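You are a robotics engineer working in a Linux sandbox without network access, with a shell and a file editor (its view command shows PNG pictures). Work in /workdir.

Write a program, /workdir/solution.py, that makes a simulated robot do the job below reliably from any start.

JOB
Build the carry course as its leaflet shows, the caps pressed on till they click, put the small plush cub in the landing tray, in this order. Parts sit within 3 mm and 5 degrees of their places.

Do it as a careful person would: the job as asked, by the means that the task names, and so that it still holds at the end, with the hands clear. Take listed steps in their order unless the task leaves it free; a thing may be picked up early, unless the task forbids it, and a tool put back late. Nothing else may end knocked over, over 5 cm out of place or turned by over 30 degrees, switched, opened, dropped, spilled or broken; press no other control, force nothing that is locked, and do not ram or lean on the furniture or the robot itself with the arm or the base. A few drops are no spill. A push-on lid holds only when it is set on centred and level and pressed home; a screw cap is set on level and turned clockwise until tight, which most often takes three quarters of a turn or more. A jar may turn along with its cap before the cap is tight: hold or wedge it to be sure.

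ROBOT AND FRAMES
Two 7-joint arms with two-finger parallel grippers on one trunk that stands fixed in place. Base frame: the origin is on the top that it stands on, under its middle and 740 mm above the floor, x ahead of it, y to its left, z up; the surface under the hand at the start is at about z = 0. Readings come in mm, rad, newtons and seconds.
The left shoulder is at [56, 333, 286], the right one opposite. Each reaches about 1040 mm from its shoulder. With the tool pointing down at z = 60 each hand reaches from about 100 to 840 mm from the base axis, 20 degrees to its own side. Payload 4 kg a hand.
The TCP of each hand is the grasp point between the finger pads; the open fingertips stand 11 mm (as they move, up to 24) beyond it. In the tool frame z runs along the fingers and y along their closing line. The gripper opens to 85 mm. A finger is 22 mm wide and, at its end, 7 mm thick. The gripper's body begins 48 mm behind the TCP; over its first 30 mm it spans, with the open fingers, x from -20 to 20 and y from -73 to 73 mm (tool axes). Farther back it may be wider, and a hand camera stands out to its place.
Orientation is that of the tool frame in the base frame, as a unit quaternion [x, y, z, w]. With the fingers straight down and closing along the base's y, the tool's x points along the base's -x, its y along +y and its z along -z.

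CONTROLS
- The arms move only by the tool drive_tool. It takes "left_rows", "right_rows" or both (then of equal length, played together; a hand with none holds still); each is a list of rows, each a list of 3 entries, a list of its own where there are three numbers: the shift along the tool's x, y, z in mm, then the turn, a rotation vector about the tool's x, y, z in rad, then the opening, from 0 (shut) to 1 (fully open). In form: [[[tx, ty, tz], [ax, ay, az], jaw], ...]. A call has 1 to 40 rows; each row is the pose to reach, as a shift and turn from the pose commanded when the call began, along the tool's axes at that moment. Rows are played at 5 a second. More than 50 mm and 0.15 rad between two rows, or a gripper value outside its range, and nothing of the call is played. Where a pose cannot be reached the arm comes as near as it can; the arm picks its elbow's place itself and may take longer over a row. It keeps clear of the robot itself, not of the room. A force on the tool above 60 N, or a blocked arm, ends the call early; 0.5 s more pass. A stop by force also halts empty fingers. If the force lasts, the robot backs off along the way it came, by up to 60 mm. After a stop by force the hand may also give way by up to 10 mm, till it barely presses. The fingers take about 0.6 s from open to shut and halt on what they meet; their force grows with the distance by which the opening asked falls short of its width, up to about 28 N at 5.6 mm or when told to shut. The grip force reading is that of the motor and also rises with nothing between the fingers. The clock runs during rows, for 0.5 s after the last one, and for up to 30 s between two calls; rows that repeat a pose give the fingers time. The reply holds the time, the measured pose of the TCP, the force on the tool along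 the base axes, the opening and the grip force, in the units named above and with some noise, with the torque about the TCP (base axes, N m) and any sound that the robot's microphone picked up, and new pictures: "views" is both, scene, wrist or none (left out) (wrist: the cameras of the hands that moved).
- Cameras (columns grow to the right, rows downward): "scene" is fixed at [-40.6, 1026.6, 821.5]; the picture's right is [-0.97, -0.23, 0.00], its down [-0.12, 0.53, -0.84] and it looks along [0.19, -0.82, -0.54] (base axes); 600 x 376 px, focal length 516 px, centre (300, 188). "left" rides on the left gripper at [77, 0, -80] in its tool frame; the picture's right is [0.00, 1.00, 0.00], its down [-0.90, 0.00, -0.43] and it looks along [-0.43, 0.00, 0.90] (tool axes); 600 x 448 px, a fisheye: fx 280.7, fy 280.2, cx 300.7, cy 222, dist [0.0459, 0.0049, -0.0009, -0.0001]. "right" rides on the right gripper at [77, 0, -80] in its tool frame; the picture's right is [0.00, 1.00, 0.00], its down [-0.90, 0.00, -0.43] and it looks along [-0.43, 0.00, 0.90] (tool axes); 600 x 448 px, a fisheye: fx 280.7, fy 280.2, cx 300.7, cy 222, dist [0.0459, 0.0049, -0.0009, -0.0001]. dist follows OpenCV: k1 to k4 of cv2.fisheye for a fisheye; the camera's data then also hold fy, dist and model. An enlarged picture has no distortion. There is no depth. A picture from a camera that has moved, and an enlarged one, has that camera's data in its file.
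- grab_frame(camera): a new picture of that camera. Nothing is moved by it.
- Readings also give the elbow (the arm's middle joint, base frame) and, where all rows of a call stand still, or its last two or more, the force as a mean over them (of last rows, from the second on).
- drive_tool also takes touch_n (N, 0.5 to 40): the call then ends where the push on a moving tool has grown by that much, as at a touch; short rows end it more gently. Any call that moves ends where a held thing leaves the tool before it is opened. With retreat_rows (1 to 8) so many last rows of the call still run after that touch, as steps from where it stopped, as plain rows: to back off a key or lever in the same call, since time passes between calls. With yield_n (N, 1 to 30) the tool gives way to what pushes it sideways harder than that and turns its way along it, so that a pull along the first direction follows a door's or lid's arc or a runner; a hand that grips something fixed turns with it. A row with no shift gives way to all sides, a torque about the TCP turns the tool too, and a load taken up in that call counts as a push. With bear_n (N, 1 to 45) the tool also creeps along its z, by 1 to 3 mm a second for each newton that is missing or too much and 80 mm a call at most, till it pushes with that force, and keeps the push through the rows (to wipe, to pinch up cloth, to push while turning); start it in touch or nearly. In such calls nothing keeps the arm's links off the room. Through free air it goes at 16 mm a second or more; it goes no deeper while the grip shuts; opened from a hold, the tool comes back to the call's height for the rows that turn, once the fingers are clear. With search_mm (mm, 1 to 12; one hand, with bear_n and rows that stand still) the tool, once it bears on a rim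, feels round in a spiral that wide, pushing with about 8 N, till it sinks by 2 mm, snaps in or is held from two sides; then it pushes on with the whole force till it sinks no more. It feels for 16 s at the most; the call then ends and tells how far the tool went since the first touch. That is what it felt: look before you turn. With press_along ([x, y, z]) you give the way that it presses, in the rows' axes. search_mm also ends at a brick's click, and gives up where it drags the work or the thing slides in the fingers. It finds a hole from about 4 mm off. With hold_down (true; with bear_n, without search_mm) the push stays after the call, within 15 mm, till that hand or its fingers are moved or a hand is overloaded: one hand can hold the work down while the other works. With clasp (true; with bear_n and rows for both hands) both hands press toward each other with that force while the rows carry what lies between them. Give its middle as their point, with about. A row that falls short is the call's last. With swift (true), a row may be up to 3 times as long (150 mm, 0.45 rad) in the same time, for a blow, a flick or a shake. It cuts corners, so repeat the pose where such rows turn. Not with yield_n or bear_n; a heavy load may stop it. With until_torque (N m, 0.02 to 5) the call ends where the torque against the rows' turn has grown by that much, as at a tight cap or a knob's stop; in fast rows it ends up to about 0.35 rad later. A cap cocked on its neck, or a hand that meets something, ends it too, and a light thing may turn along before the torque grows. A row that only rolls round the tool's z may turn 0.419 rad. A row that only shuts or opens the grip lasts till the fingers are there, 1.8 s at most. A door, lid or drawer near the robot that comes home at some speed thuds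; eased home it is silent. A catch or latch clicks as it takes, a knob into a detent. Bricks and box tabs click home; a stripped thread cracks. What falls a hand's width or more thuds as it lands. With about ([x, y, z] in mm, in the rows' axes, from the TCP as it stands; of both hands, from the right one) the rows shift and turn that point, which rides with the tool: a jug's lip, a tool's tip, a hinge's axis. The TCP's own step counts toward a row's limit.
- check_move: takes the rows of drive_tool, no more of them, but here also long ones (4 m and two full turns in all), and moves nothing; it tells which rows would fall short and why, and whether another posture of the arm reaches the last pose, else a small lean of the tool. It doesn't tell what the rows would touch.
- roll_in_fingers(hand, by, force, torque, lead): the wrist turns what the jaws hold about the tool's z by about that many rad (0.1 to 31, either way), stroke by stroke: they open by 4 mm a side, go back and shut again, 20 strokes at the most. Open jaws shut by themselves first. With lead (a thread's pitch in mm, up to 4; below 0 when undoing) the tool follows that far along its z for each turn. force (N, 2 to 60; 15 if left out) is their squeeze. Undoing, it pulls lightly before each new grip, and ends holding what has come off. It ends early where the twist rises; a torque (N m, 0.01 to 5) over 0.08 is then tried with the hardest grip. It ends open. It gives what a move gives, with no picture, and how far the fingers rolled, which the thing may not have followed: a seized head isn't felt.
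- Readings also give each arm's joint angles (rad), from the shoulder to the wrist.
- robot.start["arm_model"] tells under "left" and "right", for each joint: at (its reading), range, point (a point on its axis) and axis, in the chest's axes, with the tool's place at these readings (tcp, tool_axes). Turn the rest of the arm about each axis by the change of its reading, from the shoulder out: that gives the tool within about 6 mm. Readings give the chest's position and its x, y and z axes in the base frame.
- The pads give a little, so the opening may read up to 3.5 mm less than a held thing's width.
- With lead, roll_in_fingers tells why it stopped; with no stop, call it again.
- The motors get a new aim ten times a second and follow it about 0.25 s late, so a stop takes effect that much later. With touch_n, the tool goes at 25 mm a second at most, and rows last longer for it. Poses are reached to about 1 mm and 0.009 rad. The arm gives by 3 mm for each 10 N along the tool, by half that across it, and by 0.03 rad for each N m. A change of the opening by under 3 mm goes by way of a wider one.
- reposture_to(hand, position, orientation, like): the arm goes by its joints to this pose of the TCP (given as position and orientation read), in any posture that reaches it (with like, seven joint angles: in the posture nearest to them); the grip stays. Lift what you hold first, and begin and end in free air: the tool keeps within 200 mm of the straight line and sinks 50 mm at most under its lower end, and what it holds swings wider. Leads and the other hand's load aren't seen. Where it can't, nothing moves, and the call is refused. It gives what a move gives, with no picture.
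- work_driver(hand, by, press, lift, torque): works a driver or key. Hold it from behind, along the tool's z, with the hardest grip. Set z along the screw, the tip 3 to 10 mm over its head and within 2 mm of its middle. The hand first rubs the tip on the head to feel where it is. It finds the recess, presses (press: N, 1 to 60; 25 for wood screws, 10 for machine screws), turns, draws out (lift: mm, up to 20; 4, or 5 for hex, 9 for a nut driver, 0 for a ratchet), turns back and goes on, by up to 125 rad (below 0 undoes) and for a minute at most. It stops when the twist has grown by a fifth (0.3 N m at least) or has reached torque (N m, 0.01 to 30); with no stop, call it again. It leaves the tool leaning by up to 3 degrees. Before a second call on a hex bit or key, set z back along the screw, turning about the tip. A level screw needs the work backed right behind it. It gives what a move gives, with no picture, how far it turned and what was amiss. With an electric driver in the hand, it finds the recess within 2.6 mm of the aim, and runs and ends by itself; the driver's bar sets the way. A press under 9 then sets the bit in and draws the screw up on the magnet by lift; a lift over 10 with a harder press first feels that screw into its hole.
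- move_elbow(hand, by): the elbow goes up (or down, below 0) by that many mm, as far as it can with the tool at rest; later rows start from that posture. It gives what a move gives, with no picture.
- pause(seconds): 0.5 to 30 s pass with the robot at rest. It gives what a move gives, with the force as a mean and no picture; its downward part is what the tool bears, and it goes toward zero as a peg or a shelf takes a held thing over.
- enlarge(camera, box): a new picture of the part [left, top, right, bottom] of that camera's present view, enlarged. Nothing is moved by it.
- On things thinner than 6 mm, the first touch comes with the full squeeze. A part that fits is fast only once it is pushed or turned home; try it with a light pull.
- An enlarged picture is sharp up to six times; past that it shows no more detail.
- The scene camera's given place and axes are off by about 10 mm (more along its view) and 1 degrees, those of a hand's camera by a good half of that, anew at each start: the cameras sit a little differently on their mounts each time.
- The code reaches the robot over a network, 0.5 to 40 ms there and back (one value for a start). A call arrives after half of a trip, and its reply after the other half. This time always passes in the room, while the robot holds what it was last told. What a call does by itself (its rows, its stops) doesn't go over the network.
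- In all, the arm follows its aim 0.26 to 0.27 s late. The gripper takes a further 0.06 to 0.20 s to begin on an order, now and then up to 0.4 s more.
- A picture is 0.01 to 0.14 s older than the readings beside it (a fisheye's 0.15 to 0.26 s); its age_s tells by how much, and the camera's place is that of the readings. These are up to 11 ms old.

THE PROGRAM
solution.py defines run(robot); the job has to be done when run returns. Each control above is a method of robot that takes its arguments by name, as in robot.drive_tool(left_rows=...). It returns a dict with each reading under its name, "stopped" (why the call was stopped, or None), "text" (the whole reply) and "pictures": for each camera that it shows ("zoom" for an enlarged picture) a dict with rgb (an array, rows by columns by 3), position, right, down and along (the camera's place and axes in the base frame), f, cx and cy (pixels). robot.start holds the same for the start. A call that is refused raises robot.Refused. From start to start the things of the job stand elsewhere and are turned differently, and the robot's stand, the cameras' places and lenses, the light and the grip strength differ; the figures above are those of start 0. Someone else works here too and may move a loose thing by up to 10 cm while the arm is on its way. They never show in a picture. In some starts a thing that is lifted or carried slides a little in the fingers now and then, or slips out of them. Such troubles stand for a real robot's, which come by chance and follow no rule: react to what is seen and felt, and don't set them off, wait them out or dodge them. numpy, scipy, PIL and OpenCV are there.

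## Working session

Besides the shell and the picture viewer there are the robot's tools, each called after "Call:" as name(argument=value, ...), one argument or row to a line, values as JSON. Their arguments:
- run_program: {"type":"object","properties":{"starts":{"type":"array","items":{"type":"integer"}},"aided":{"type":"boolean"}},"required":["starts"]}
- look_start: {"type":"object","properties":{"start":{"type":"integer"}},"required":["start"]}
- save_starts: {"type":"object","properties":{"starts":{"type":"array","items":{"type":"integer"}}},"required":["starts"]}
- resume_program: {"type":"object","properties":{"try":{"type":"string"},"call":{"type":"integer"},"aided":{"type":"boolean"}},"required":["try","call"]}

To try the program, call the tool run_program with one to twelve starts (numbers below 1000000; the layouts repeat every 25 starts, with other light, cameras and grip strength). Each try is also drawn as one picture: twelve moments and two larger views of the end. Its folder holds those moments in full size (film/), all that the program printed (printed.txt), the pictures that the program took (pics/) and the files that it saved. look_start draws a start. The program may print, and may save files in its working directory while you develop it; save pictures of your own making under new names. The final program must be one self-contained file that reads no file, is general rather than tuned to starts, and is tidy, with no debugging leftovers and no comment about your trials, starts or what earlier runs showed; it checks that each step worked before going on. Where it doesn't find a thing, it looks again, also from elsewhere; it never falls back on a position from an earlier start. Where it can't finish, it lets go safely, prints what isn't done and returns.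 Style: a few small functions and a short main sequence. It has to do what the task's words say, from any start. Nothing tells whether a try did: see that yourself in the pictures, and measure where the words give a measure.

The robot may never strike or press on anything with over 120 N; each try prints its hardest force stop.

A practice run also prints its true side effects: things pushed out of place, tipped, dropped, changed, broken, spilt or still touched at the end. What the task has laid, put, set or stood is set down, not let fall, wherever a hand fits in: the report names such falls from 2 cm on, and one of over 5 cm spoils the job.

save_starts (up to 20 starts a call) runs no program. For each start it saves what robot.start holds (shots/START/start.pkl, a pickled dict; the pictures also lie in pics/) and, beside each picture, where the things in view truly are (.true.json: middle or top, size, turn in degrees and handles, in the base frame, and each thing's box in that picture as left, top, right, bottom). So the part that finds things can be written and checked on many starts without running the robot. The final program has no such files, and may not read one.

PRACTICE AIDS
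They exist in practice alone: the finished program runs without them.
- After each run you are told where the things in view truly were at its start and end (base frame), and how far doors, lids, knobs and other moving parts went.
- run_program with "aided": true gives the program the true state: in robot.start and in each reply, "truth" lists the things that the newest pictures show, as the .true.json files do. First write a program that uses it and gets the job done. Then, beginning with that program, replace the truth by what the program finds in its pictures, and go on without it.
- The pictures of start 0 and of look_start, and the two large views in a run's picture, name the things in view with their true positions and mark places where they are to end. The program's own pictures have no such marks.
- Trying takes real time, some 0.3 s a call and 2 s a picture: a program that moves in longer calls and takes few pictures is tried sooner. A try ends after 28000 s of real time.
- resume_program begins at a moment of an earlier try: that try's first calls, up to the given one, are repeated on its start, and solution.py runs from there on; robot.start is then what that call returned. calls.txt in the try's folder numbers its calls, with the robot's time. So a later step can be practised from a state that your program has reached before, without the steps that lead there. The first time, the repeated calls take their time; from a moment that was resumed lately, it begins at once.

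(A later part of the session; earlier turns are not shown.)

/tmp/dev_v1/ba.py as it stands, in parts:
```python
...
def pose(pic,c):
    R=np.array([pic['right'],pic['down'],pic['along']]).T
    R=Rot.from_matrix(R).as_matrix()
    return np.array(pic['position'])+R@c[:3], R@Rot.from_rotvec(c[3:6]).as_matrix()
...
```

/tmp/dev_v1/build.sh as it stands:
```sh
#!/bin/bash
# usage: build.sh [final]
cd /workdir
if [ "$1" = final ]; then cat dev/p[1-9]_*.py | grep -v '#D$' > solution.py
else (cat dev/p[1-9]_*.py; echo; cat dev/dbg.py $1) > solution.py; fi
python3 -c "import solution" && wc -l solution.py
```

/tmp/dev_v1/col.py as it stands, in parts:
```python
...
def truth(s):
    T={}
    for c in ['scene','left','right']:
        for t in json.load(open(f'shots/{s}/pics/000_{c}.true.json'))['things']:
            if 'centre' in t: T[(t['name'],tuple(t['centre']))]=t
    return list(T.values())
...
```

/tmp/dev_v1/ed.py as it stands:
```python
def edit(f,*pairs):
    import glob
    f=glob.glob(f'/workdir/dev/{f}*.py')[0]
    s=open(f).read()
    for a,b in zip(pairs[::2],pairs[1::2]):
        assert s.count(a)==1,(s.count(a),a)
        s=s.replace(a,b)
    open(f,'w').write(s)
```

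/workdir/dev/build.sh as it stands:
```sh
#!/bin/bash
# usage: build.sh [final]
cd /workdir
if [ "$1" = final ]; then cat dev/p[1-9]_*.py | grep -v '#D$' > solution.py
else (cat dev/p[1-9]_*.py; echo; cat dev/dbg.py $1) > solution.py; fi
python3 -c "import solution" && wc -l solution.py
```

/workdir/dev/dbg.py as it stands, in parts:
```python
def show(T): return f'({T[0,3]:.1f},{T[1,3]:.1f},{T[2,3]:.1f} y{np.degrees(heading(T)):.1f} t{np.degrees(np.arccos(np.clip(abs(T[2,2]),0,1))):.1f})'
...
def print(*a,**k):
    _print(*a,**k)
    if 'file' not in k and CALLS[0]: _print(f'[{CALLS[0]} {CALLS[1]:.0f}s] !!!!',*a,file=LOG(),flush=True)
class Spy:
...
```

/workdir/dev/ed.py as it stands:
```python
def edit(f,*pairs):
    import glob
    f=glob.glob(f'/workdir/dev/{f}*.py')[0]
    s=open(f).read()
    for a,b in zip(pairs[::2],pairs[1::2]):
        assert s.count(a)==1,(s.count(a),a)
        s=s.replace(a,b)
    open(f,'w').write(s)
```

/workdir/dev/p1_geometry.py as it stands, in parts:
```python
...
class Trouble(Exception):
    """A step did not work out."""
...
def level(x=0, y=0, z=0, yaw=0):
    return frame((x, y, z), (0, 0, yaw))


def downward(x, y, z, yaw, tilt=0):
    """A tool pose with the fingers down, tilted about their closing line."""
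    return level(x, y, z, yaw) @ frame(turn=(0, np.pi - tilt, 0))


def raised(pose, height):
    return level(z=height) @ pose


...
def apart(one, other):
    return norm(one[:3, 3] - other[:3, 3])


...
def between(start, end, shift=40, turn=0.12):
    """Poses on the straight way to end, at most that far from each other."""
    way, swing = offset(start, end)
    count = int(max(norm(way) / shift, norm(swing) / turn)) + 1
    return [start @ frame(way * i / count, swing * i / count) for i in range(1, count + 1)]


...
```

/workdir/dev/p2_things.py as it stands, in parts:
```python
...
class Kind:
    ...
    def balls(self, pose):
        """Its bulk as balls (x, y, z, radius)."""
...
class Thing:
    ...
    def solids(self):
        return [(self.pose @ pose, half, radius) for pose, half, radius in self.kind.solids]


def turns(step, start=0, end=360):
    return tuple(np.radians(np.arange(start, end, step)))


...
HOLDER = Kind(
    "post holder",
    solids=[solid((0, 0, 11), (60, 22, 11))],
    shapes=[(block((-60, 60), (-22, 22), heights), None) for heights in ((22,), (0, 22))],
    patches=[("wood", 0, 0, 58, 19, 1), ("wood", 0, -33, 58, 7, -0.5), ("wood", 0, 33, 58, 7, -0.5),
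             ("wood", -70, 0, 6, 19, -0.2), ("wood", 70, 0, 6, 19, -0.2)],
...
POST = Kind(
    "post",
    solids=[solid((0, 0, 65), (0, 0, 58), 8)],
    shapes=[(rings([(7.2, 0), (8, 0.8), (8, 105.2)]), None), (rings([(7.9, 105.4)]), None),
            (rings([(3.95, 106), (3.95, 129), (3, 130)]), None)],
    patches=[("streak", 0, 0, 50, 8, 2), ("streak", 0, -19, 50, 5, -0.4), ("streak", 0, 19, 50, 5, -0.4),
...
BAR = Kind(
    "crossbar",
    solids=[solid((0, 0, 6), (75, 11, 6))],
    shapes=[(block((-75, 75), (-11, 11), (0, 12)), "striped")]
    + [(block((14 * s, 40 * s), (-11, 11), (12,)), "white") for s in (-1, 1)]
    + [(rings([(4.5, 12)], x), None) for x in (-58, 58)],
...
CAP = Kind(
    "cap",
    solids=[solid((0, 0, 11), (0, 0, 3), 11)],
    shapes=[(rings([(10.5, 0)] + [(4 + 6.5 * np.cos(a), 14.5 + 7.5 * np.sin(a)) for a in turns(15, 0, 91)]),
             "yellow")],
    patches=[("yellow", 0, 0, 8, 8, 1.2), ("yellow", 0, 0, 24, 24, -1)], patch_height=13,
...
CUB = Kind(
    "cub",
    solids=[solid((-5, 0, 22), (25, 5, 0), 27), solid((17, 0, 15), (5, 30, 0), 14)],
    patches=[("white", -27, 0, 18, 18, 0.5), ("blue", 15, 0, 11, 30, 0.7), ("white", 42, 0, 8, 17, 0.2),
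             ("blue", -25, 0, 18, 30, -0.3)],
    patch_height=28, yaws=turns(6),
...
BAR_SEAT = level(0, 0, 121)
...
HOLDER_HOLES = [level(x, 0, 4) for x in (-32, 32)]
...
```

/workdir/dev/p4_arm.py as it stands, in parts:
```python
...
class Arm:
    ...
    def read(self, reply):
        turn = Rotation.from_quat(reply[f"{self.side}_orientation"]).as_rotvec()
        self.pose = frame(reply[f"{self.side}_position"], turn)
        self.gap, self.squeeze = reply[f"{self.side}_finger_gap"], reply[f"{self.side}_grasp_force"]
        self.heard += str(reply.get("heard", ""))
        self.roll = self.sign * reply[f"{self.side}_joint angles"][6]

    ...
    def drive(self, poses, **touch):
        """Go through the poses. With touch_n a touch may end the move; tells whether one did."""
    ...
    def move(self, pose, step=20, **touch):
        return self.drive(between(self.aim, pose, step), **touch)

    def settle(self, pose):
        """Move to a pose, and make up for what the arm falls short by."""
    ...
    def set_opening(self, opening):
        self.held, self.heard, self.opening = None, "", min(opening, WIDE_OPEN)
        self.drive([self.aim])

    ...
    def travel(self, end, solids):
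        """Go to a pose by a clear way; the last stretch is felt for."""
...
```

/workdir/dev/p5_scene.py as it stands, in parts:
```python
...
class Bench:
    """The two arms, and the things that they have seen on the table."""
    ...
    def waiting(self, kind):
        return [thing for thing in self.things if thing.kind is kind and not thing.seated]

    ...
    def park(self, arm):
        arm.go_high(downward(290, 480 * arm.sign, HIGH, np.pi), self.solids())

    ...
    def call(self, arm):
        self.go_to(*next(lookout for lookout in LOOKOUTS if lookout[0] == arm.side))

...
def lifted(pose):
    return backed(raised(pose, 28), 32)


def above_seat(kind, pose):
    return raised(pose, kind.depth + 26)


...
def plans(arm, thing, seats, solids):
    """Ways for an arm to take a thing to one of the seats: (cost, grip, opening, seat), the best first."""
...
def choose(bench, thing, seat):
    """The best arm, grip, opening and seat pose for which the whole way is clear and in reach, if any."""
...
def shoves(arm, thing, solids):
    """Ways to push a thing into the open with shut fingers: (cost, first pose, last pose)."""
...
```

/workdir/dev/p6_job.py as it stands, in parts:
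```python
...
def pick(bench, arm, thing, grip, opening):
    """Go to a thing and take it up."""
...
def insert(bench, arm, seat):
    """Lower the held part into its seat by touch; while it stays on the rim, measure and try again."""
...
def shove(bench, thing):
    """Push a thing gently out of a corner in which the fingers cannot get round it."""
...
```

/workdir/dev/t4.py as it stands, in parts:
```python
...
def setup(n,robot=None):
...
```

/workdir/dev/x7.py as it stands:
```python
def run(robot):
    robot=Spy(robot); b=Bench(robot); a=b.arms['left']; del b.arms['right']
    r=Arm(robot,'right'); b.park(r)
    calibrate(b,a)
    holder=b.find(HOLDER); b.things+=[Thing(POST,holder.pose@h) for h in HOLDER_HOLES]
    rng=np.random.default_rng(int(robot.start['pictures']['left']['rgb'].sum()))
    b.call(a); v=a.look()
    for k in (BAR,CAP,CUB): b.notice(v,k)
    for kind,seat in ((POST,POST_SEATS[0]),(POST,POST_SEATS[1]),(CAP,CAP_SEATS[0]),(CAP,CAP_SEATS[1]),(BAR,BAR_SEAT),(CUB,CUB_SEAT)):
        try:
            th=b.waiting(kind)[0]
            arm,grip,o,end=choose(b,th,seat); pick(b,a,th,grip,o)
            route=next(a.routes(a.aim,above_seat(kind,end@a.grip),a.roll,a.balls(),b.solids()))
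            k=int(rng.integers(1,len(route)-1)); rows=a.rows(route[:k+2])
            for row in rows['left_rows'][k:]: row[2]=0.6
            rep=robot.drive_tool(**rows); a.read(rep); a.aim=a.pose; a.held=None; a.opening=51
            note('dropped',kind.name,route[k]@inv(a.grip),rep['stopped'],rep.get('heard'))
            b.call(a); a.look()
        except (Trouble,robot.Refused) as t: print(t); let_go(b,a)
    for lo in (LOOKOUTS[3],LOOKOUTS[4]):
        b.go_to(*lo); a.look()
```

```bash
cd /workdir; cat > /tmp/e.py <<'EOF'
import sys; sys.path.insert(0,'dev')
from ed import edit
edit('p6_','''def pick(bench, arm, thing, grip, opening):
    """Go to a thing and take it up."""''','''def grasp(bench, arm, thing, grip, opening):
    """Go to a thing and close the fingers on it."""''',
'''    bench.things.remove(thing)
    arm.drive(between(arm.aim, raised(arm.aim, 28), 6) + between(raised(arm.aim, 28), lifted(arm.aim), 12))
''','''    bench.things.remove(thing)


def lift(arm):
    clear = raised(arm.aim, 28)
    arm.drive(between(arm.aim, clear, 6) + between(clear, lifted(arm.aim), 12))
''',
'''        if arm.pose[2, 3] < pose[2, 3] + kind.depth - 4 and not is_home(arm, pose):
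            arm.move(raised(arm.aim, pose[2, 3] - arm.pose[2, 3] - 10), 2, touch_n=25 if kind is CAP else 12)
        if is_home(arm, pose):
            return
''','''        if arm.pose[2, 3] < pose[2, 3] + kind.depth - 4 and press_home(arm, pose[2, 3]):
            return
''',
'''def is_home(arm, pose):
    return "snap" in arm.heard if arm.held is CAP else arm.pose[2, 3] < pose[2, 3] + 2.5
''','''def press_home(arm, height):
    """Push the held part on till it clicks or the hand is down at that height; tells whether it is."""
    if "snap" not in arm.heard and (arm.held is CAP or arm.pose[2, 3] > height + 1.5):
        arm.move(raised(arm.aim, height - arm.pose[2, 3] - 10), 2, touch_n=25 if arm.held is CAP else 12)
    return "snap" in arm.heard or arm.pose[2, 3] < height + 2.5
''',
'''    arm.travel(above_seat(kind, seat @ arm.grip), bench.solids())
    if kind is CUB:
        lay_down(arm, seat)
    else:
        insert(bench, arm, seat)
''','''    if kind is not CUB and apart(arm.pose @ inv(arm.grip), seat) < 4:      # it has dropped in by itself
        press_home(arm, arm.pose[2, 3] - 2)
    else:
        lift(arm)
        arm.travel(above_seat(kind, seat @ arm.grip), bench.solids())
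        (lay_down if kind is CUB else insert)(bench, arm, seat)
''',
'def lay_down(arm, seat):','def lay_down(bench, arm, seat):',
'''    hints = [holder.pose @ hole for holder in bench.waiting(HOLDER) for hole in HOLDER_HOLES if kind is POST]
    for attempt in range(8):
''','''    hints = holes = [holder.pose @ hole for holder in bench.waiting(HOLDER) for hole in HOLDER_HOLES if kind is POST]
    for _ in range(8):
''',
'''            pick(bench, arm, thing, grip, opening)
            hints = [end] + hints[-2:] * (kind is POST)
''','''            grasp(bench, arm, thing, grip, opening)
            hints = [end] + holes
''')
EOF
python3 /tmp/e.py; dev/build.sh; sed -i 's/pick(b,a,th,grip,o)/grasp(b,a,th,grip,o); lift(a)/' dev/x7.py
cat > /tmp/a.py <<'EOF'
import sys; sys.argv=['x']; sys.path.insert(0,'dev')
exec(open('dev/t4.py').read().split("if __name__")[0])
b=setup(11); b.things=[t for t in b.things if t.kind not in (POST,BAR)]
th=b.waiting(CAP)[0]; print(show(th.pose)); t=time.time()
for a in b.arms.values():
    for c,f,l in sorted(shoves(a,th,b.solids(th)),key=lambda w:w[0])[:4]: print(a.side,round(c,1),show(f),show(l))
print(time.time()-t)
b=setup(9); b.things=[t for t in b.things if t.kind not in (POST,)]
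th=b.waiting(BAR)[0]; print(show(th.pose)); t=time.time()
for a in b.arms.values():
    for c,f,l in sorted(shoves(a,th,b.solids(th)),key=lambda w:w[0])[:2]: print(a.side,round(c,1),show(f),show(l))
    for c,g,o,e in plans(a,th,[a.board@BAR_SEAT@level(yaw=y) for y in BAR.alike],b.solids(th))[:2]: print('plan',round(c,1),show(th.pose@g),o)
EOF
python3 /tmp/a.py
```

```text
1174 solution.py
(398.0,220.0,0.0 y-0.0 t0.0)
right -7.2 (371.0,220.0,30.0 y180.0 t0.0) (426.0,220.0,30.0 y180.0 t0.0)
right -6.5 (371.0,220.0,30.0 y-0.0 t0.0) (426.0,220.0,30.0 y-0.0 t0.0)
right 15.4 (425.0,220.0,30.0 y180.0 t0.0) (370.0,220.0,30.0 y180.0 t0.0)
right 16.1 (425.0,220.0,30.0 y-0.0 t0.0) (370.0,220.0,30.0 y-0.0 t0.0)
left -7.2 (371.0,220.0,30.0 y180.0 t0.0) (426.0,220.0,30.0 y180.0 t0.0)
left -5.2 (371.0,220.0,30.0 y-0.0 t0.0) (426.0,220.0,30.0 y-0.0 t0.0)
left 15.4 (425.0,220.0,30.0 y180.0 t0.0) (370.0,220.0,30.0 y180.0 t0.0)
left 17.4 (425.0,220.0,30.0 y-0.0 t0.0) (370.0,220.0,30.0 y-0.0 t0.0)
0.0770876407623291
(343.0,286.0,0.0 y-96.0 t0.0)
right 3.4 (343.0,194.3,33.0 y-90.0 t0.0) (343.0,249.3,33.0 y-90.0 t0.0)
right 4.9 (343.0,194.3,27.0 y-90.0 t0.0) (343.0,249.3,27.0 y-90.0 t0.0)
plan 17.1 (345.8,312.9,30.8 y-96.0 t12.0) 27
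plan 18.3 (347.4,327.9,30.8 y-96.0 t12.0) 27
left -4.2 (343.0,377.7,33.0 y-90.0 t0.0) (343.0,322.7,33.0 y-90.0 t0.0)
left -4.2 (343.0,377.7,33.0 y90.0 t0.0) (343.0,322.7,33.0 y90.0 t0.0)
plan 15.9 (346.1,315.8,29.0 y-96.0 t0.0) 27
plan 16.0 (346.1,315.8,29.0 y84.0 t0.0) 27
```

```bash
cd /workdir; cat > /tmp/e.py <<'EOF'
import sys; sys.path.insert(0,'dev')
from ed import edit
edit('p1_','''    """A step did not work out."""
''','''    """A step did not work out."""


class Cramped(Trouble):
    """The fingers found no room beside a thing."""
''')
edit('p5_','''    for yaw, tip, sense in product(turns(15), (3, 9), (0, np.pi)):
''','''    if np.ptp(balls[:, 2]) > 50:       # it would topple
        return
    for yaw, tip, sense in product(turns(15), (3, 9), (0, np.pi)):
''')
edit('p6_','raise Trouble(f"the fingers met something','raise Cramped(f"the fingers met something',
'''    for _ in range(8):
''','''    cramped = False
    for _ in range(8):
''',
'''            plan = choose(bench, thing, seat)
            if plan is None:
                shove(bench, thing)
''','''            plan = None if cramped else choose(bench, thing, seat)
            if plan is None:
                shove(bench, thing)
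                cramped = False
''',
'''            print(f"{trouble}; trying again")
''','''            print(f"{trouble}; trying again")
            cramped = isinstance(trouble, Cramped)
''')
EOF
python3 /tmp/e.py; dev/build.sh; cat > dev/lg.sh <<'EOF'
#!/bin/bash
# lg.sh RUN [pattern]: the notable lines of a run's logs
for d in /workdir/runs/$1*; do echo "== $(basename $d)"; grep -E "${2:-!!!!|shove|thud|check}" $d/log.txt | cut -c1-${W:-170}; done
EOF
chmod +x dev/lg.sh
```

```text
1183 solution.py
```

Call:
run_program(
  starts=[54,59,61,30],
)

```text
start 54: the program ran to its end; ended at 434 s after 334 calls; force stops 0; side effects: none; picture: runs/015_start54/film.png
truly, at the start (base frame, mm): hurdle post middle [400.0, 322.0, 69.0], turned -90.0 degrees; hurdle post middle [400.0, 258.0, 69.0], turned -90.0 degrees; striped crossbar middle [257.0, 326.0, 6.0], turned 88.0 degrees; landing tray middle [300.0, -400.0, 17.0], turned 81.0 degrees; post cap middle [449.0, 292.0, 11.0], turned -12.0 degrees; post cap middle [402.0, 386.0, 11.0], turned 167.0 degrees; small plush cub middle [320.0, 122.0, 36.0]; landing tray top [300.0, -400.0, 4.0], turned 81.0 degrees; course leaflet middle [612.0, -20.0, 133.0], turned -88.0 degrees; black lab book middle [630.0, 340.0, 7.0], turned -87.0 degrees
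truly, at the end (base frame, mm): hurdle post middle [262.0, 0.0, 81.0], turned -120.0 degrees; hurdle post middle [378.0, 0.0, 81.0], turned -60.0 degrees; striped crossbar middle [320.0, 0.0, 127.0], turned 90.0 degrees; landing tray middle [320.0, -126.0, 33.0], turned 90.0 degrees; post cap middle [378.0, 0.0, 144.0], turned -12.0 degrees; post cap middle [262.0, 0.0, 144.0], turned -102.0 degrees; small plush cub middle [320.0, -122.0, 40.0]; landing tray top [320.0, -126.0, 20.0], turned -90.0 degrees
The course is built and the cub lies in the tray.

start 59: the program ran to its end; ended at 562 s after 416 calls; force stops 0; side effects: none; picture: runs/015_start59/film.png
truly, at the start (base frame, mm): hurdle post middle [300.0, 322.0, 69.0], turned -90.0 degrees; hurdle post middle [300.0, 258.0, 69.0], turned -90.0 degrees; striped crossbar middle [343.0, 286.0, 6.0], turned 174.0 degrees; landing tray middle [253.0, -417.0, 17.0], turned -17.0 degrees; post cap middle [390.0, 98.0, 11.0], turned -23.0 degrees; post cap middle [-21.0, 306.0, 11.0], turned -90.0 degrees; small plush cub middle [220.0, 122.0, 36.0]; landing tray top [253.0, -417.0, 4.0], turned -17.0 degrees; course leaflet middle [527.0, -64.0, 133.0], turned -90.0 degrees; black lab book middle [530.0, 340.0, 7.0], turned -87.0 degrees
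truly, at the end (base frame, mm): hurdle post middle [162.0, 0.0, 81.0], turned -120.0 degrees; hurdle post middle [278.0, 0.0, 81.0], turned -60.0 degrees; striped crossbar middle [220.0, 0.0, 127.0], turned -90.0 degrees; landing tray middle [219.0, -125.0, 33.0], turned -90.0 degrees; post cap middle [278.0, 0.0, 144.0], turned 157.0 degrees; post cap middle [162.0, 0.0, 144.0], turned 31.0 degrees; small plush cub middle [221.0, -125.0, 40.0]; landing tray top [219.0, -125.0, 20.0], turned -90.0 degrees; white lab book middle [530.0, -450.0, 7.0], turned -94.0 degrees; black lab book middle [530.0, 340.0, 7.0], turned -87.0 degrees
the fingers met something on their way to the crossbar; trying again
The course is built and the cub lies in the tray.

start 61: the program ran to its end; ended at 641 s after 505 calls; force stops 0; side effects: none; picture: runs/015_start61/film.png
truly, at the start (base frame, mm): hurdle post middle [400.0, 322.0, 69.0], turned -90.0 degrees; hurdle post middle [400.0, 258.0, 69.0], turned -90.0 degrees; striped crossbar middle [325.0, 306.0, 6.0], turned -173.0 degrees; landing tray middle [340.0, -381.0, 17.0], turned 150.0 degrees; post cap middle [398.0, 220.0, 12.0], turned 143.0 degrees; post cap middle [466.0, -28.0, 11.0], turned -55.0 degrees; small plush cub middle [320.0, 122.0, 36.0]; landing tray top [340.0, -381.0, 4.0], turned 150.0 degrees; course leaflet middle [639.0, -47.0, 133.0], turned -84.0 degrees; black lab book middle [630.0, 340.0, 7.0], turned -87.0 degrees
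truly, at the end (base frame, mm): hurdle post middle [262.0, 0.0, 81.0], turned -120.0 degrees; hurdle post middle [378.0, 0.0, 81.0], turned -60.0 degrees; striped crossbar middle [320.0, 0.0, 127.0], turned -90.0 degrees; landing tray middle [340.0, -381.0, 17.0], turned 150.0 degrees; post cap middle [400.0, 220.0, 11.0], turned 143.0 degrees; post cap middle [378.0, 0.0, 144.0], turned 95.0 degrees; small plush cub middle [320.0, 122.0, 36.0]; landing tray top [340.0, -381.0, 4.0], turned 150.0 degrees
Stopped: the cap could not be put in its place. Not done: cap, tray, cub

start 30: the program ran to its end; ended at 507 s after 356 calls; force stops 0; side effects: none; picture: runs/015_start30/film.png
truly, at the start (base frame, mm): hurdle post middle [400.0, 322.0, 69.0], turned -90.0 degrees; hurdle post middle [400.0, 258.0, 69.0], turned -90.0 degrees; striped crossbar middle [285.0, 349.0, 6.0], turned 16.0 degrees; landing tray middle [259.0, -415.0, 17.0], turned 9.0 degrees; post cap middle [83.0, 182.0, 11.0], turned 63.0 degrees; post cap middle [154.0, 363.0, 11.0], turned 167.0 degrees; small plush cub middle [320.0, 122.0, 36.0]; landing tray top [259.0, -415.0, 4.0], turned 9.0 degrees; course leaflet middle [532.0, -41.0, 133.0], turned -90.0 degrees; black lab book middle [630.0, 340.0, 7.0], turned -87.0 degrees
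truly, at the end (base frame, mm): hurdle post middle [262.0, 0.0, 81.0], turned 120.0 degrees; hurdle post middle [378.0, -1.0, 81.0], turned -60.0 degrees; striped crossbar middle [320.0, -1.0, 127.0], turned 90.0 degrees; landing tray middle [320.0, -125.0, 33.0], turned -90.0 degrees; post cap middle [378.0, -1.0, 144.0], turned 64.0 degrees; post cap middle [262.0, 0.0, 144.0], turned -13.0 degrees; small plush cub middle [319.0, -120.0, 40.0]; landing tray top [320.0, -125.0, 20.0], turned -90.0 degrees
The course is built and the cub lies in the tray.
```

```bash
cd /workdir; grep -n "shove" -B5 -A9 runs/015_start61/log.txt | cut -c1-190 | head -50; echo; grep -n "!!!!" -B8 -A22 runs/015_start59/log.txt | cut -c1-170 | head -42; dev/lg.sh 015 "located|check" | grep -v post
```

```text
79-[188 248s] sight cap (465.8,-27.5,0.0 y-0.0 t0.0)
80-[188 248s] sight cub (321.0,126.0,16.0 y96.0 t0.0)
81-[190 251s]   first cap (396.0,222.0,0.0 y-0.0 t0.0) (397.3,222.5,-3.3 y0.3 t8.5) 0.55
82-[194 255s] located cap (397.5,220.5,1.9 y-0.0 t2.1) 0.7 (397.7,220.1,0.0 y-0.0 t0.0) 0.63
83-[194 255s] offers [('right', 0, None), ('left', 0, None)]
84:[194 255s] shove -7.81 (370.7,220.1,30.0 y180.0 t0.0) (425.7,220.1,30.0 y180.0 t0.0)
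85-[198 260s]    drive left {'touch_n': 8} [368.2, 217.1, 92.6] F [-0.1, 0.3, -0.3] gap 0.0  
86-[200 262s] measure cap (397.7,220.1,0.0 y-0.0 t0.0) -> (397.3,219.9,0.0 y-0.0 t0.0) 0.58
87-[201 264s]    drive left {'touch_n': 6} [370.5, 219.2, 53.9] F [1.2, 0.5, -0.1] gap 0.0  
88-[203 266s]    drive left {'touch_n': 4} [371.2, 220.2, 39.8] F [0.1, -0.4, 0.7] gap 0.0 row 6 (left hand): the force on the tool changed by as much as was as 
89-[204 268s]    drive left {'touch_n': 6} [378.0, 220.8, 40.0] F [-0.3, 0.2, 0.2] gap 0.0 row 5 (left hand): the force on the tool changed by as much as was as 
90-[211 276s] sight cap (397.9,221.1,0.0 y-0.0 t0.0)
91-[211 276s] sight cap (465.7,-27.7,0.0 y-0.0 t0.0)
92-[211 276s] sight cub (321.0,126.0,16.0 y96.0 t0.0)
93-[213 279s]   first cap (399.0,222.0,0.0 y-0.0 t0.0) (395.9,222.2,-7.7 y0.0 t6.4) 0.62
94-[217 283s] located cap (397.6,220.2,1.1 y-0.0 t1.9) 0.65 (397.9,219.9,0.0 y-0.0 t0.0) 0.61
95-[217 283s] offers [('right', 0, None), ('left', 0, None)]
96:[217 283s] shove -7.84 (370.9,219.9,30.0 y180.0 t0.0) (425.9,219.9,30.0 y180.0 t0.0)
97-[221 290s]    drive left {'touch_n': 8} [371.2, 220.3, 92.1] F [0.6, 0.2, 0.4] gap 0.0  
98-[223 291s] measure cap (397.9,219.9,0.0 y-0.0 t0.0) -> (397.6,220.0,0.0 y-0.0 t0.0) 0.61
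99-[224 293s]    drive left {'touch_n': 6} [371.5, 220.8, 54.3] F [0.0, 0.5, 0.3] gap 0.0  
100-[226 296s]    drive left {'touch_n': 4} [370.7, 219.6, 36.7] F [-1.1, -0.2, 0.1] gap 0.0 row 7 (left hand): the force on the tool changed by as much as was as 
101-[227 297s]    drive left {'touch_n': 6} [370.7, 219.5, 36.8] F [-1.2, 0.9, -0.5] gap 0.0 row 3 (left hand): the force on the tool changed by as much as was as 
102-[234 305s] sight cap (397.9,220.6,0.0 y-0.0 t0.0)
103-[234 305s] sight cap (465.6,-27.6,0.0 y-0.0 t0.0)
104-[234 305s] sight cub (321.0,126.0,16.0 y96.0 t0.0)
105-[236 308s]   first cap (399.0,222.0,0.0 y-0.0 t0.0) (397.0,221.9,-4.7 y0.1 t4.2) 0.52
106-[240 312s] located cap (397.6,220.5,1.6 y0.1 t3.4) 0.67 (398.1,219.7,0.0 y-0.0 t0.0) 0.64
107-[240 312s] offers [('right', 0, None), ('left', 0, None)]
108:[240 312s] shove -7.96 (371.1,219.7,30.0 y180.0 t0.0) (426.1,219.7,30.0 y180.0 t0.0)
109-[246 320s]    drive left {'touch_n': 8} [370.6, 218.9, 93.9] F [0.5, 0.1, 0.5] gap 0.0  
110-[248 321s] measure cap (398.1,219.7,0.0 y-0.0 t0.0) -> (397.5,220.0,0.0 y-0.0 t0.0) 0.58
111-[249 323s]    drive left {'touch_n': 6} [370.9, 220.1, 55.5] F [-1.2, -0.8, 0.2] gap 0.0  
112-[250 325s]    drive left {'touch_n': 4} [371.8, 220.8, 39.8] F [0.1, 0.1, 0.5] gap 0.0 row 6 (left hand): the force on the tool changed by as much as was as 
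113-[251 326s]    drive left {'touch_n': 6} [378.1, 219.9, 39.8] F [0.1, 0.6, 0.5] gap 0.0 row 4 (left hand): the force on the tool changed by as much as was as 
114-[258 334s] sight cap (398.3,220.4,0.0 y-0.0 t0.0)
115-[258 334s] sight cap (465.9,-27.5,0.0 y-0.0 t0.0)
116-[258 334s] sight cub (321.0,126.0,16.0 y96.0 t0.0)
117-[260 337s]   first cap (399.0,222.0,0.0 y-0.0 t0.0) (396.6,222.1,-6.6 y0.0 t5.3) 0.65
118-[264 341s] located cap (397.9,220.8,0.8 y-0.1 t4.2) 0.62 (398.4,219.9,0.0 y-0.0 t0.0) 0.68
119-[264 341s] offers [('right', 0, None), ('left', 0, None)]
120:[264 341s] shove -8.28 (371.4,219.9,30.0 y180.0 t0.0) (426.4,219.9,30.0 y180.0 t0.0)
121-[268 348s]    drive left {'touch_n': 8} [371.2, 220.7, 88.1] F [-0.1, 0.0, 0.0] gap 0.0  
122-[270 349s] measure cap (398.4,219.9,0.0 y-0.0 t0.0) -> (397.9,219.8,0.0 y-0.0 t0.0) 0.58
123-[271 351s]    drive left {'touch_n': 6} [371.4, 218.7, 54.7] F [0.6, -0.3, 0.1] gap 0.0  
124-[275 356s]    drive left {'touch_n': 4} [372.5, 220.3, 40.0] F [-0.2, 0.5, 0.8] gap 0.0 row 6 (left hand): the force on the tool changed by as much as was as 
125-[276 357s]    drive left {'touch_n': 6} [378.3, 221.8, 40.1] F [-0.8, 0.2, 0.4] gap 0.0 row 4 (left hand): the force on the tool changed by as much as was as 
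126-[283 365s] sight cap (465.3,-27.5,0.0 y-0.0 t0.0)
127-[283 365s] sight cap (397.8,219.9,0.0 y-0.0 t0.0)
128-[283 365s] sight cub (321.0,126.0,16.0 y96.0 t0.0)

61-[145 189s]   first crossbar (344.5,287.1,0.0 y83.4 t0.0) (342.5,287.3,-2.4 y83.0 t2.2) 0.85
62-[149 193s] located crossbar (343.0,286.5,-0.5 y83.4 t1.5) 0.91 (343.4,286.2,0.0 y83.5 t0.0) 0.85
63-[149 193s] offers [('right', 10, 19.5), ('left', 31, 17.6)]
64-[150 193s] chosen left 17.63 (348.5,331.0,29.0 y-96.5 t0.0) (265.3,-0.2,150.0 y179.9 t0.0) 27
65-[154 198s]    drive left {'touch_n': 8} [347.1, 331.5, 87.0] F [0.1, -0.1, 0.8] gap 26.4  
66-[156 200s] measure crossbar (343.4,286.2,0.0 y83.5 t0.0) -> (342.9,285.1,0.0 y83.5 t0.0) 1.0
67-[157 201s]    drive left {'touch_n': 6} [347.9, 330.1, 74.4] F [0.0, -0.2, -0.9] gap 26.4  
68-[158 204s]    drive left {'touch_n': 4} [348.1, 328.6, 38.0] F [1.7, -0.9, 1.6] gap 26.4 row 12 (left hand): the force on the tool changed by as much as was a 
69:[158 204s] !!!! the fingers met something on their way to the crossbar; trying again
70-[161 208s]    drive left {'touch_n': 15} [348.4, 328.0, 87.5] F [-0.3, -0.5, 0.1] gap 40.2  
71-[167 216s] sight crossbar (344.0,286.9,0.0 y83.5 t0.0)
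72-[167 216s] sight cap (391.3,98.8,0.0 y-0.0 t0.0)
73-[167 216s] sight cap (-19.8,307.6,0.0 y-0.0 t0.0)
74-[167 216s] sight cub (222.0,129.0,16.0 y96.0 t0.0)
75-[169 220s]   first crossbar (344.0,286.9,0.0 y83.5 t0.0) (341.9,287.3,-3.0 y82.9 t2.3) 0.83
76-[173 224s] located crossbar (343.2,286.0,0.6 y83.5 t1.6) 0.89 (343.3,286.1,0.0 y83.5 t0.0) 0.85
77-[173 224s] shove -2.54 (343.3,377.9,33.0 y-90.0 t0.0) (343.3,322.9,33.0 y-90.0 t0.0)
78-[177 231s]    drive left {'touch_n': 8} [344.2, 377.5, 91.9] F [0.5, 0.3, 0.3] gap 0.0  
79-[179 232s] measure crossbar (343.3,286.1,0.0 y83.5 t0.0) -> (342.4,284.9,0.0 y83.4 t0.0) 0.63
80-[180 234s]    drive left {'touch_n': 6} [344.2, 377.8, 58.3] F [0.3, 0.0, -0.3] gap 0.0  
81-[182 237s]    drive left {'touch_n': 4} [342.4, 377.9, 33.5] F [0.7, -0.2, 0.8] gap 0.0  
82-[183 240s]    drive left {'touch_n': 6} [343.1, 322.7, 32.4] F [0.5, 0.5, -0.6] gap 0.0  
83-[190 251s] sight crossbar (345.3,237.2,0.0 y86.3 t0.0)
84-[190 251s] sight cap (391.5,98.9,0.0 y-0.0 t0.0)
85-[190 251s] sight cap (-19.5,307.7,0.0 y-0.0 t0.0)
86-[190 251s] sight cub (225.0,129.0,16.0 y96.0 t0.0)
87-[192 254s]   first crossbar (345.3,237.2,0.0 y86.3 t0.0) (344.2,236.5,-0.1 y86.0 t1.1) 0.86
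88-[196 258s] located crossbar (344.3,236.1,0.8 y86.2 t1.4) 0.86 (344.4,236.2,0.0 y86.2 t0.0) 0.84
89-[196 258s] offers [('right', 60, 13.2), ('left', 60, 13.2)]
90-[197 258s] chosen left 13.21 (342.4,206.2,29.0 y86.2 t0.0) (250.3,-0.1,150.0 y179.9 t0.0) 27
91-[201 264s]    drive left {'touch_n': 8} [341.3, 207.0, 88.5] F [0.0, -0.2, -0.5] gap 27.0  
--
179-[393 523s]    drive left {'touch_n': 8} [228.0, 116.5, 142.9] F [0.2, 1.1, -0.2] gap 85.4  
180-[396 526s]    drive left {'touch_n': 6} [218.7, 113.3, 126.8] F [-0.7, -0.7, -0.3] gap 85.4  
181-[398 531s]    drive left {'touch_n': 4} [216.4, 114.2, 55.0] F [-0.1, -0.4, -0.4] gap 85.4  
182-[401 534s] gripped (216.6,114.0,55.5 y-84.0 t0.3) 22.7 3.7 0.6
183-[406 546s]    drive left {'touch_n': 8} [220.0, -114.8, 118.4] F [-0.4, -0.7, -1.2] gap 22.7  
184-[407 547s]    drive left {'touch_n': 6} [220.3, -115.6, 104.8] F [1.0, 0.2, 0.0] gap 22.7  
185-[408 549s]    drive left {'touch_n': 7} [220.2, -117.0, 58.7] F [0.1, -0.9, 1.8] gap 22.7  
186-[412 554s] seated (219.0,-129.0,20.0 y-84.0 t0.0)
187:[412 554s] !!!! The course is built and the cub lies in the tray.
== 015_start30
[151 198s] located crossbar (283.9,350.6,-3.3 y105.5 t8.6) 0.77 (286.7,349.7,0.0 y105.5 t0.0) 0.83
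[188 244s] located cap (85.0,183.3,2.4 y0.0 t0.2) 0.96 (83.0,183.3,0.0 y-0.0 t0.0) 0.92
[237 319s] located cap (154.2,362.0,0.4 y0.0 t0.5) 1.0 (153.9,362.5,0.0 y-0.0 t0.0) 1.0
[292 408s] located tray (259.4,-415.4,2.1 y8.7 t0.9) 1.0 (259.1,-415.2,0.0 y8.8 t0.0) 0.83
== 015_start54
[147 191s] located crossbar (257.9,325.8,0.5 y177.4 t0.6) 0.84 (257.7,325.9,0.0 y177.4 t0.0) 0.84
[185 236s] located cap (450.1,291.8,-0.4 y0.0 t1.6) 0.89 (449.7,291.6,0.0 y-0.0 t0.0) 0.83
[223 279s] located cap (403.1,385.6,0.7 y0.0 t0.6) 0.85 (403.0,385.9,0.0 y-0.0 t0.0) 0.85
[262 332s] located tray (300.6,-402.0,2.4 y80.4 t1.4) 0.78 (299.7,-403.3,0.0 y80.8 t0.0) 0.69
== 015_start59
[149 193s] located crossbar (343.0,286.5,-0.5 y83.4 t1.5) 0.91 (343.4,286.2,0.0 y83.5 t0.0) 0.85
[173 224s] located crossbar (343.2,286.0,0.6 y83.5 t1.6) 0.89 (343.3,286.1,0.0 y83.5 t0.0) 0.85
[196 258s] located crossbar (344.3,236.1,0.8 y86.2 t1.4) 0.86 (344.4,236.2,0.0 y86.2 t0.0) 0.84
[233 303s] located cap (391.4,98.2,2.7 y0.0 t0.1) 0.96 (391.2,97.6,0.0 y-0.0 t0.0) 0.83
[278 359s] located cap (-21.7,306.9,-0.6 y-0.0 t1.0) 0.26 (-21.1,306.8,0.0 y-0.0 t0.0) 0.26
[284 365s] located cap (-21.2,306.6,-0.0 y-0.0 t0.8) 0.26 (-21.3,306.7,0.0 y-0.0 t0.0) 0.26
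[302 393s] located cap (-22.8,308.4,-3.2 y0.0 t0.2) 1.0 (-20.3,302.8,0.0 y-0.0 t0.0) 0.92
[354 471s] located tray (250.8,-420.2,0.0 y163.7 t1.0) 0.8 (250.8,-419.9,0.0 y163.5 t0.0) 0.69
== 015_start61
[158 212s] located crossbar (322.3,306.0,-0.5 y96.5 t9.5) 0.82 (324.3,306.1,0.0 y96.5 t0.0) 0.75
[194 255s] located cap (397.5,220.5,1.9 y-0.0 t2.1) 0.7 (397.7,220.1,0.0 y-0.0 t0.0) 0.63
[217 283s] located cap (397.6,220.2,1.1 y-0.0 t1.9) 0.65 (397.9,219.9,0.0 y-0.0 t0.0) 0.61
[240 312s] located cap (397.6,220.5,1.6 y0.1 t3.4) 0.67 (398.1,219.7,0.0 y-0.0 t0.0) 0.64
[264 341s] located cap (397.9,220.8,0.8 y-0.1 t4.2) 0.62 (398.4,219.9,0.0 y-0.0 t0.0) 0.68
[289 374s] located cap (465.2,-29.5,-2.3 y-0.0 t0.9) 0.99 (465.2,-28.3,0.0 y-0.0 t0.0) 0.85
[329 423s] located cap (397.9,220.5,1.1 y-0.0 t3.2) 0.65 (398.3,220.0,0.0 y-0.0 t0.0) 0.58
[352 452s] located cap (398.1,220.6,1.8 y-0.1 t3.8) 0.64 (398.7,220.0,0.0 y-0.0 t0.0) 0.6
[376 482s] located cap (398.3,220.4,1.6 y-0.0 t3.2) 0.64 (398.9,219.6,0.0 y-0.0 t0.0) 0.63
[399 510s] located cap (398.5,220.7,1.1 y0.0 t6.2) 0.73 (399.0,219.7,0.0 y-0.0 t0.0) 0.58
[421 537s] located cap (398.8,220.3,3.2 y0.1 t3.0) 0.7 (399.2,219.8,0.0 y-0.0 t0.0) 0.52
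[444 566s] located cap (398.7,220.4,2.6 y-0.0 t3.1) 0.64 (399.3,219.7,0.0 y-0.0 t0.0) 0.62
[467 592s] located cap (399.1,220.3,2.4 y0.1 t2.1) 0.69 (399.5,220.0,0.0 y-0.0 t0.0) 0.6
[490 620s] located cap (399.0,220.4,3.2 y-0.1 t3.4) 0.62 (399.5,219.8,0.0 y-0.0 t0.0) 0.52
```

```bash
cd /workdir; cat > dev/x8.py <<'EOF'
def run(robot):
    robot=Spy(robot); b=Bench(robot); a=b.arms['left']; b.park(b.arms['right'])
    b.call(a); a.set_opening(0)
    # board edge x=410 (top z=16) and holder end y=350 (top z=22); table height
    a.move(downward(330,420,200,np.pi),40); a.move(downward(330,420,35,np.pi),20); a.move(downward(330,420,10,np.pi),1,touch_n=3); print('table',a.pose[2,3])
    a.move(downward(330,420,90,np.pi),20)
    for yaw,half in ((np.pi,7),(np.pi/2,11)):
        a.move(downward(400,375,90,yaw),20)
        for d in (-1,1,2,3,4,5,6,7,8,10,12):
            if half==11 and d>3: break
            a.move(downward(400,350+half+d,56,yaw),20); a.settle(downward(400,350+half+d,52,yaw))
            t=a.move(raised(a.aim,-26),1,touch_n=2.5)
            r=robot.pause(seconds=0.5)
            print(half,d,t,'off %.1f z %.1f'%(a.pose[1,3]-350,a.pose[2,3]),r['left_force'])
            a.move(raised(a.aim,25),10)
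EOF
dev/build.sh dev/x8.py; grep -A3 '"hurdle post"' shots/13/pics/000_left.true.json | head -0; python3 - <<'EOF'
import sys; sys.path.insert(0,'/workdir/dev')
from col import truth
for s in range(20): print(s,[(t['name'][:4],t['centre'][:2]) for t in truth(s) if 'cap' in t['name'] or 'bar' in t['name']])
EOF
```

```text
1198 solution.py
0 [('stri', [83.0, 141.0]), ('post', [297.0, 323.0]), ('post', [449.0, 68.0])]
1 [('stri', [274.0, 296.0]), ('post', [328.0, 365.0]), ('post', [464.0, 101.0])]
2 [('stri', [67.0, 163.0]), ('post', [443.0, 108.0]), ('post', [243.0, 402.0])]
3 [('stri', [191.0, 366.0]), ('post', [337.0, 372.0]), ('post', [44.0, 110.0])]
4 [('stri', [257.0, 326.0]), ('post', [449.0, 292.0]), ('post', [402.0, 386.0])]
5 [('stri', [285.0, 349.0]), ('post', [83.0, 182.0]), ('post', [154.0, 363.0])]
6 [('stri', [230.0, 329.0]), ('post', [324.0, 256.0]), ('post', [361.0, 401.0])]
7 [('stri', [312.0, 361.0]), ('post', [450.0, 242.0]), ('post', [443.0, 97.0])]
8 [('stri', [216.0, 320.0]), ('post', [343.0, 258.0]), ('post', [300.0, 307.0])]
9 [('stri', [343.0, 286.0]), ('post', [390.0, 98.0]), ('post', [-21.0, 306.0])]
10 [('stri', [135.0, 209.0]), ('post', [177.0, -11.0]), ('post', [483.0, 97.0])]
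11 [('stri', [325.0, 306.0]), ('post', [398.0, 220.0]), ('post', [466.0, -28.0])]
12 [('stri', [210.0, 343.0]), ('post', [104.0, 143.0]), ('post', [440.0, 154.0])]
13 [('stri', [335.0, 357.0]), ('post', [206.0, 327.0]), ('post', [425.0, 204.0])]
14 [('stri', [228.0, 282.0]), ('post', [282.0, 428.0]), ('post', [199.0, -33.0])]
15 [('stri', [232.0, 345.0]), ('post', [171.0, 158.0]), ('post', [194.0, 56.0])]
16 [('stri', [71.0, 182.0]), ('post', [194.0, -38.0]), ('post', [231.0, 341.0])]
17 [('stri', [190.0, 332.0]), ('post', [393.0, 428.0]), ('post', [437.0, 344.0])]
18 [('stri', [459.0, 119.0]), ('post', [317.0, 317.0]), ('post', [159.0, 294.0])]
19 [('stri', [268.0, 324.0]), ('post', [440.0, 377.0]), ('post', [96.0, 11.0])]
```

Call:
run_program(
  starts=[1],
)

```text
start 1: the program ran to its end; ended at 152 s after 113 calls; force stops 0; side effects: none; picture: runs/016_start1/film.png
truly, at the start (base frame, mm): hurdle post middle [400.0, 322.0, 69.0], turned -90.0 degrees; hurdle post middle [400.0, 258.0, 69.0], turned -90.0 degrees; striped crossbar middle [274.0, 296.0, 6.0], turned 71.0 degrees; landing tray middle [302.0, -408.0, 17.0], turned -43.0 degrees; post cap middle [328.0, 365.0, 11.0], turned 172.0 degrees; post cap middle [464.0, 101.0, 11.0], turned -85.0 degrees; small plush cub middle [320.0, 122.0, 36.0]; landing tray top [302.0, -408.0, 4.0], turned -43.0 degrees; black lab book middle [630.0, 340.0, 7.0], turned -87.0 degrees; course leaflet middle [613.0, -22.0, 133.0], turned -91.0 degrees
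truly, at the end (base frame, mm): hurdle post middle [387.0, 309.0, 72.0], turned -77.0 degrees; hurdle post middle [400.0, 258.0, 69.0], turned -90.0 degrees; striped crossbar middle [274.0, 296.0, 6.0], turned 71.0 degrees; landing tray middle [302.0, -408.0, 17.0], turned -43.0 degrees; post cap middle [328.0, 365.0, 11.0], turned 172.0 degrees; post cap middle [464.0, 101.0, 11.0], turned -85.0 degrees; small plush cub middle [320.0, 122.0, 36.0]; landing tray top [302.0, -408.0, 4.0], turned -43.0 degrees; black lab book middle [630.0, 340.0, 7.0], turned -87.0 degrees; course leaflet middle [613.0, -22.0, 133.0], turned -91.0 degrees
table 23.9
7 -1 True off 7.1 z 57.9 [0.0, 2.7, 3.3]
7 1 True off 8.8 z 58.3 [0.1, 3.1, 4.0]
7 2 True off 12.6 z 57.0 [0.4, 3.3, 1.5]
7 3 True off 13.3 z 56.8 [-0.5, 3.3, -0.2]
7 4 True off 11.4 z 51.4 [2.2, 1.5, 1.7]
7 5 True off 12.5 z 50.9 [4.3, 2.7, 0.5]
7 6 True off 12.3 z 49.8 [3.6, 1.5, 1.4]
7 7 True off 13.3 z 48.1 [1.8, 0.6, 0.6]
7 8 True off 16.1 z 43.7 [0.9, 0.9, -0.1]
7 10 True off 17.0 z 36.7 [2.0, 0.0, 0.5]
7 12 True off 19.2 z 32.5 [0.9, 0.8, 0.4]
11 -1 True off 8.9 z 45.9 [-0.3, 0.5, 0.1]
11 1 False off 11.9 z 26.8 [0.8, 0.7, -0.5]
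11 2 False off 12.2 z 26.3 [0.2, -0.7, -0.9]
11 3 False off 14.5 z 26.2 [0.2, 0.0, -0.1]
```

```bash
cd /workdir; cat > dev/x8.py <<'EOF'
def run(robot):
    robot=Spy(robot); b=Bench(robot); a=b.arms['left']; b.park(b.arms['right'])
    b.call(a); 
    Y=-200
    for op in (0,27):
      a.set_opening(op); a.move(downward(330,Y-30,200,np.pi),40); a.move(downward(330,Y-50,60,np.pi),20)
      for d in (-2,0.5,1.5,2.5,3.5,4.5,6,8):
        y=-210-7-d-a.gap/2
        a.move(downward(330,y,48,np.pi),20); a.settle(downward(330,y,44,np.pi))
        t=a.move(raised(a.aim,-19),0.7,touch_n=2.5)
        r=robot.pause(seconds=0.5)
        print(op,d,t,'off %.1f z %.1f'%(-210-a.pose[1,3]-a.gap/2,a.pose[2,3]),r['left_force'],a.gap)
        a.move(raised(a.aim,25),10)
      a.move(downward(330,-260,28,np.pi),10); a.move(downward(330,-260,15,np.pi),0.7,touch_n=2.5); print('table',a.pose[2,3])
      a.move(downward(330,-260,26,np.pi),10); a.move(downward(330,-200,26,np.pi),1.5,touch_n=2.5); print('side',-210-a.pose[1,3]-a.gap/2,a.pose[2,3])
      a.move(downward(330,-260,60,np.pi),10)
EOF
dev/build.sh dev/x8.py
```

```text
1199 solution.py
```

Call:
run_program(
  starts=[1],
)

```text
start 1: the program ran to its end; ended at 192 s after 120 calls; force stops 0; side effects: none; picture: runs/017_start1/film.png
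truly, at the start (base frame, mm): hurdle post middle [400.0, 322.0, 69.0], turned -90.0 degrees; hurdle post middle [400.0, 258.0, 69.0], turned -90.0 degrees; striped crossbar middle [274.0, 296.0, 6.0], turned 71.0 degrees; landing tray middle [302.0, -408.0, 17.0], turned -43.0 degrees; post cap middle [328.0, 365.0, 11.0], turned 172.0 degrees; post cap middle [464.0, 101.0, 11.0], turned -85.0 degrees; small plush cub middle [320.0, 122.0, 36.0]; landing tray top [302.0, -408.0, 4.0], turned -43.0 degrees; black lab book middle [630.0, 340.0, 7.0], turned -87.0 degrees; course leaflet middle [613.0, -22.0, 133.0], turned -91.0 degrees
truly, at the end (base frame, mm): hurdle post middle [400.0, 322.0, 69.0], turned -90.0 degrees; hurdle post middle [400.0, 258.0, 69.0], turned -90.0 degrees; striped crossbar middle [274.0, 296.0, 6.0], turned 71.0 degrees; landing tray middle [302.0, -408.0, 17.0], turned -43.0 degrees; post cap middle [328.0, 365.0, 11.0], turned 172.0 degrees; post cap middle [464.0, 101.0, 11.0], turned -85.0 degrees; small plush cub middle [320.0, 122.0, 36.0]; landing tray top [302.0, -408.0, 4.0], turned -43.0 degrees; white lab book middle [630.0, -450.0, 7.0], turned -94.0 degrees; course leaflet middle [613.0, -22.0, 133.0], turned -91.0 degrees
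0 -2 True off 5.9 z 38.2 [0.6, -3.1, -0.5] 0.0
0 0.5 True off 7.4 z 34.2 [-0.5, -0.5, -0.6] 0.0
0 1.5 True off 8.2 z 34.0 [-0.1, -0.1, 0.1] 0.0
0 2.5 True off 9.4 z 33.9 [0.1, -0.4, -0.2] 0.0
0 3.5 True off 10.5 z 33.9 [0.1, 0.0, 0.3] 0.0
0 4.5 True off 11.8 z 31.4 [0.7, -0.5, -0.1] 0.0
0 6 False off 12.7 z 25.0 [0.4, -0.1, -0.2] 0.0
0 8 False off 15.0 z 25.4 [-0.7, -0.2, -0.7] 0.0
table 23.8
side 12.599999999999994 26.6
27 -2 True off 5.4 z 39.6 [0.2, 0.3, 0.0] 26.8
27 0.5 True off 8.5 z 34.0 [0.9, -0.6, -0.2] 26.8
27 1.5 True off 9.1 z 34.1 [0.6, -0.8, 1.0] 26.8
27 2.5 True off 8.4 z 33.8 [-0.4, 0.0, -1.2] 26.8
27 3.5 True off 10.6 z 33.9 [-0.1, 0.0, 0.7] 26.8
27 4.5 True off 11.6 z 33.8 [-0.9, 0.1, -0.3] 26.9
27 6 True off 13.2 z 28.4 [-1.0, -0.7, 0.0] 26.9
27 8 False off 15.4 z 25.8 [-1.0, 0.4, 0.2] 26.9
table 23.9
side 13.450000000000006 26.2
```

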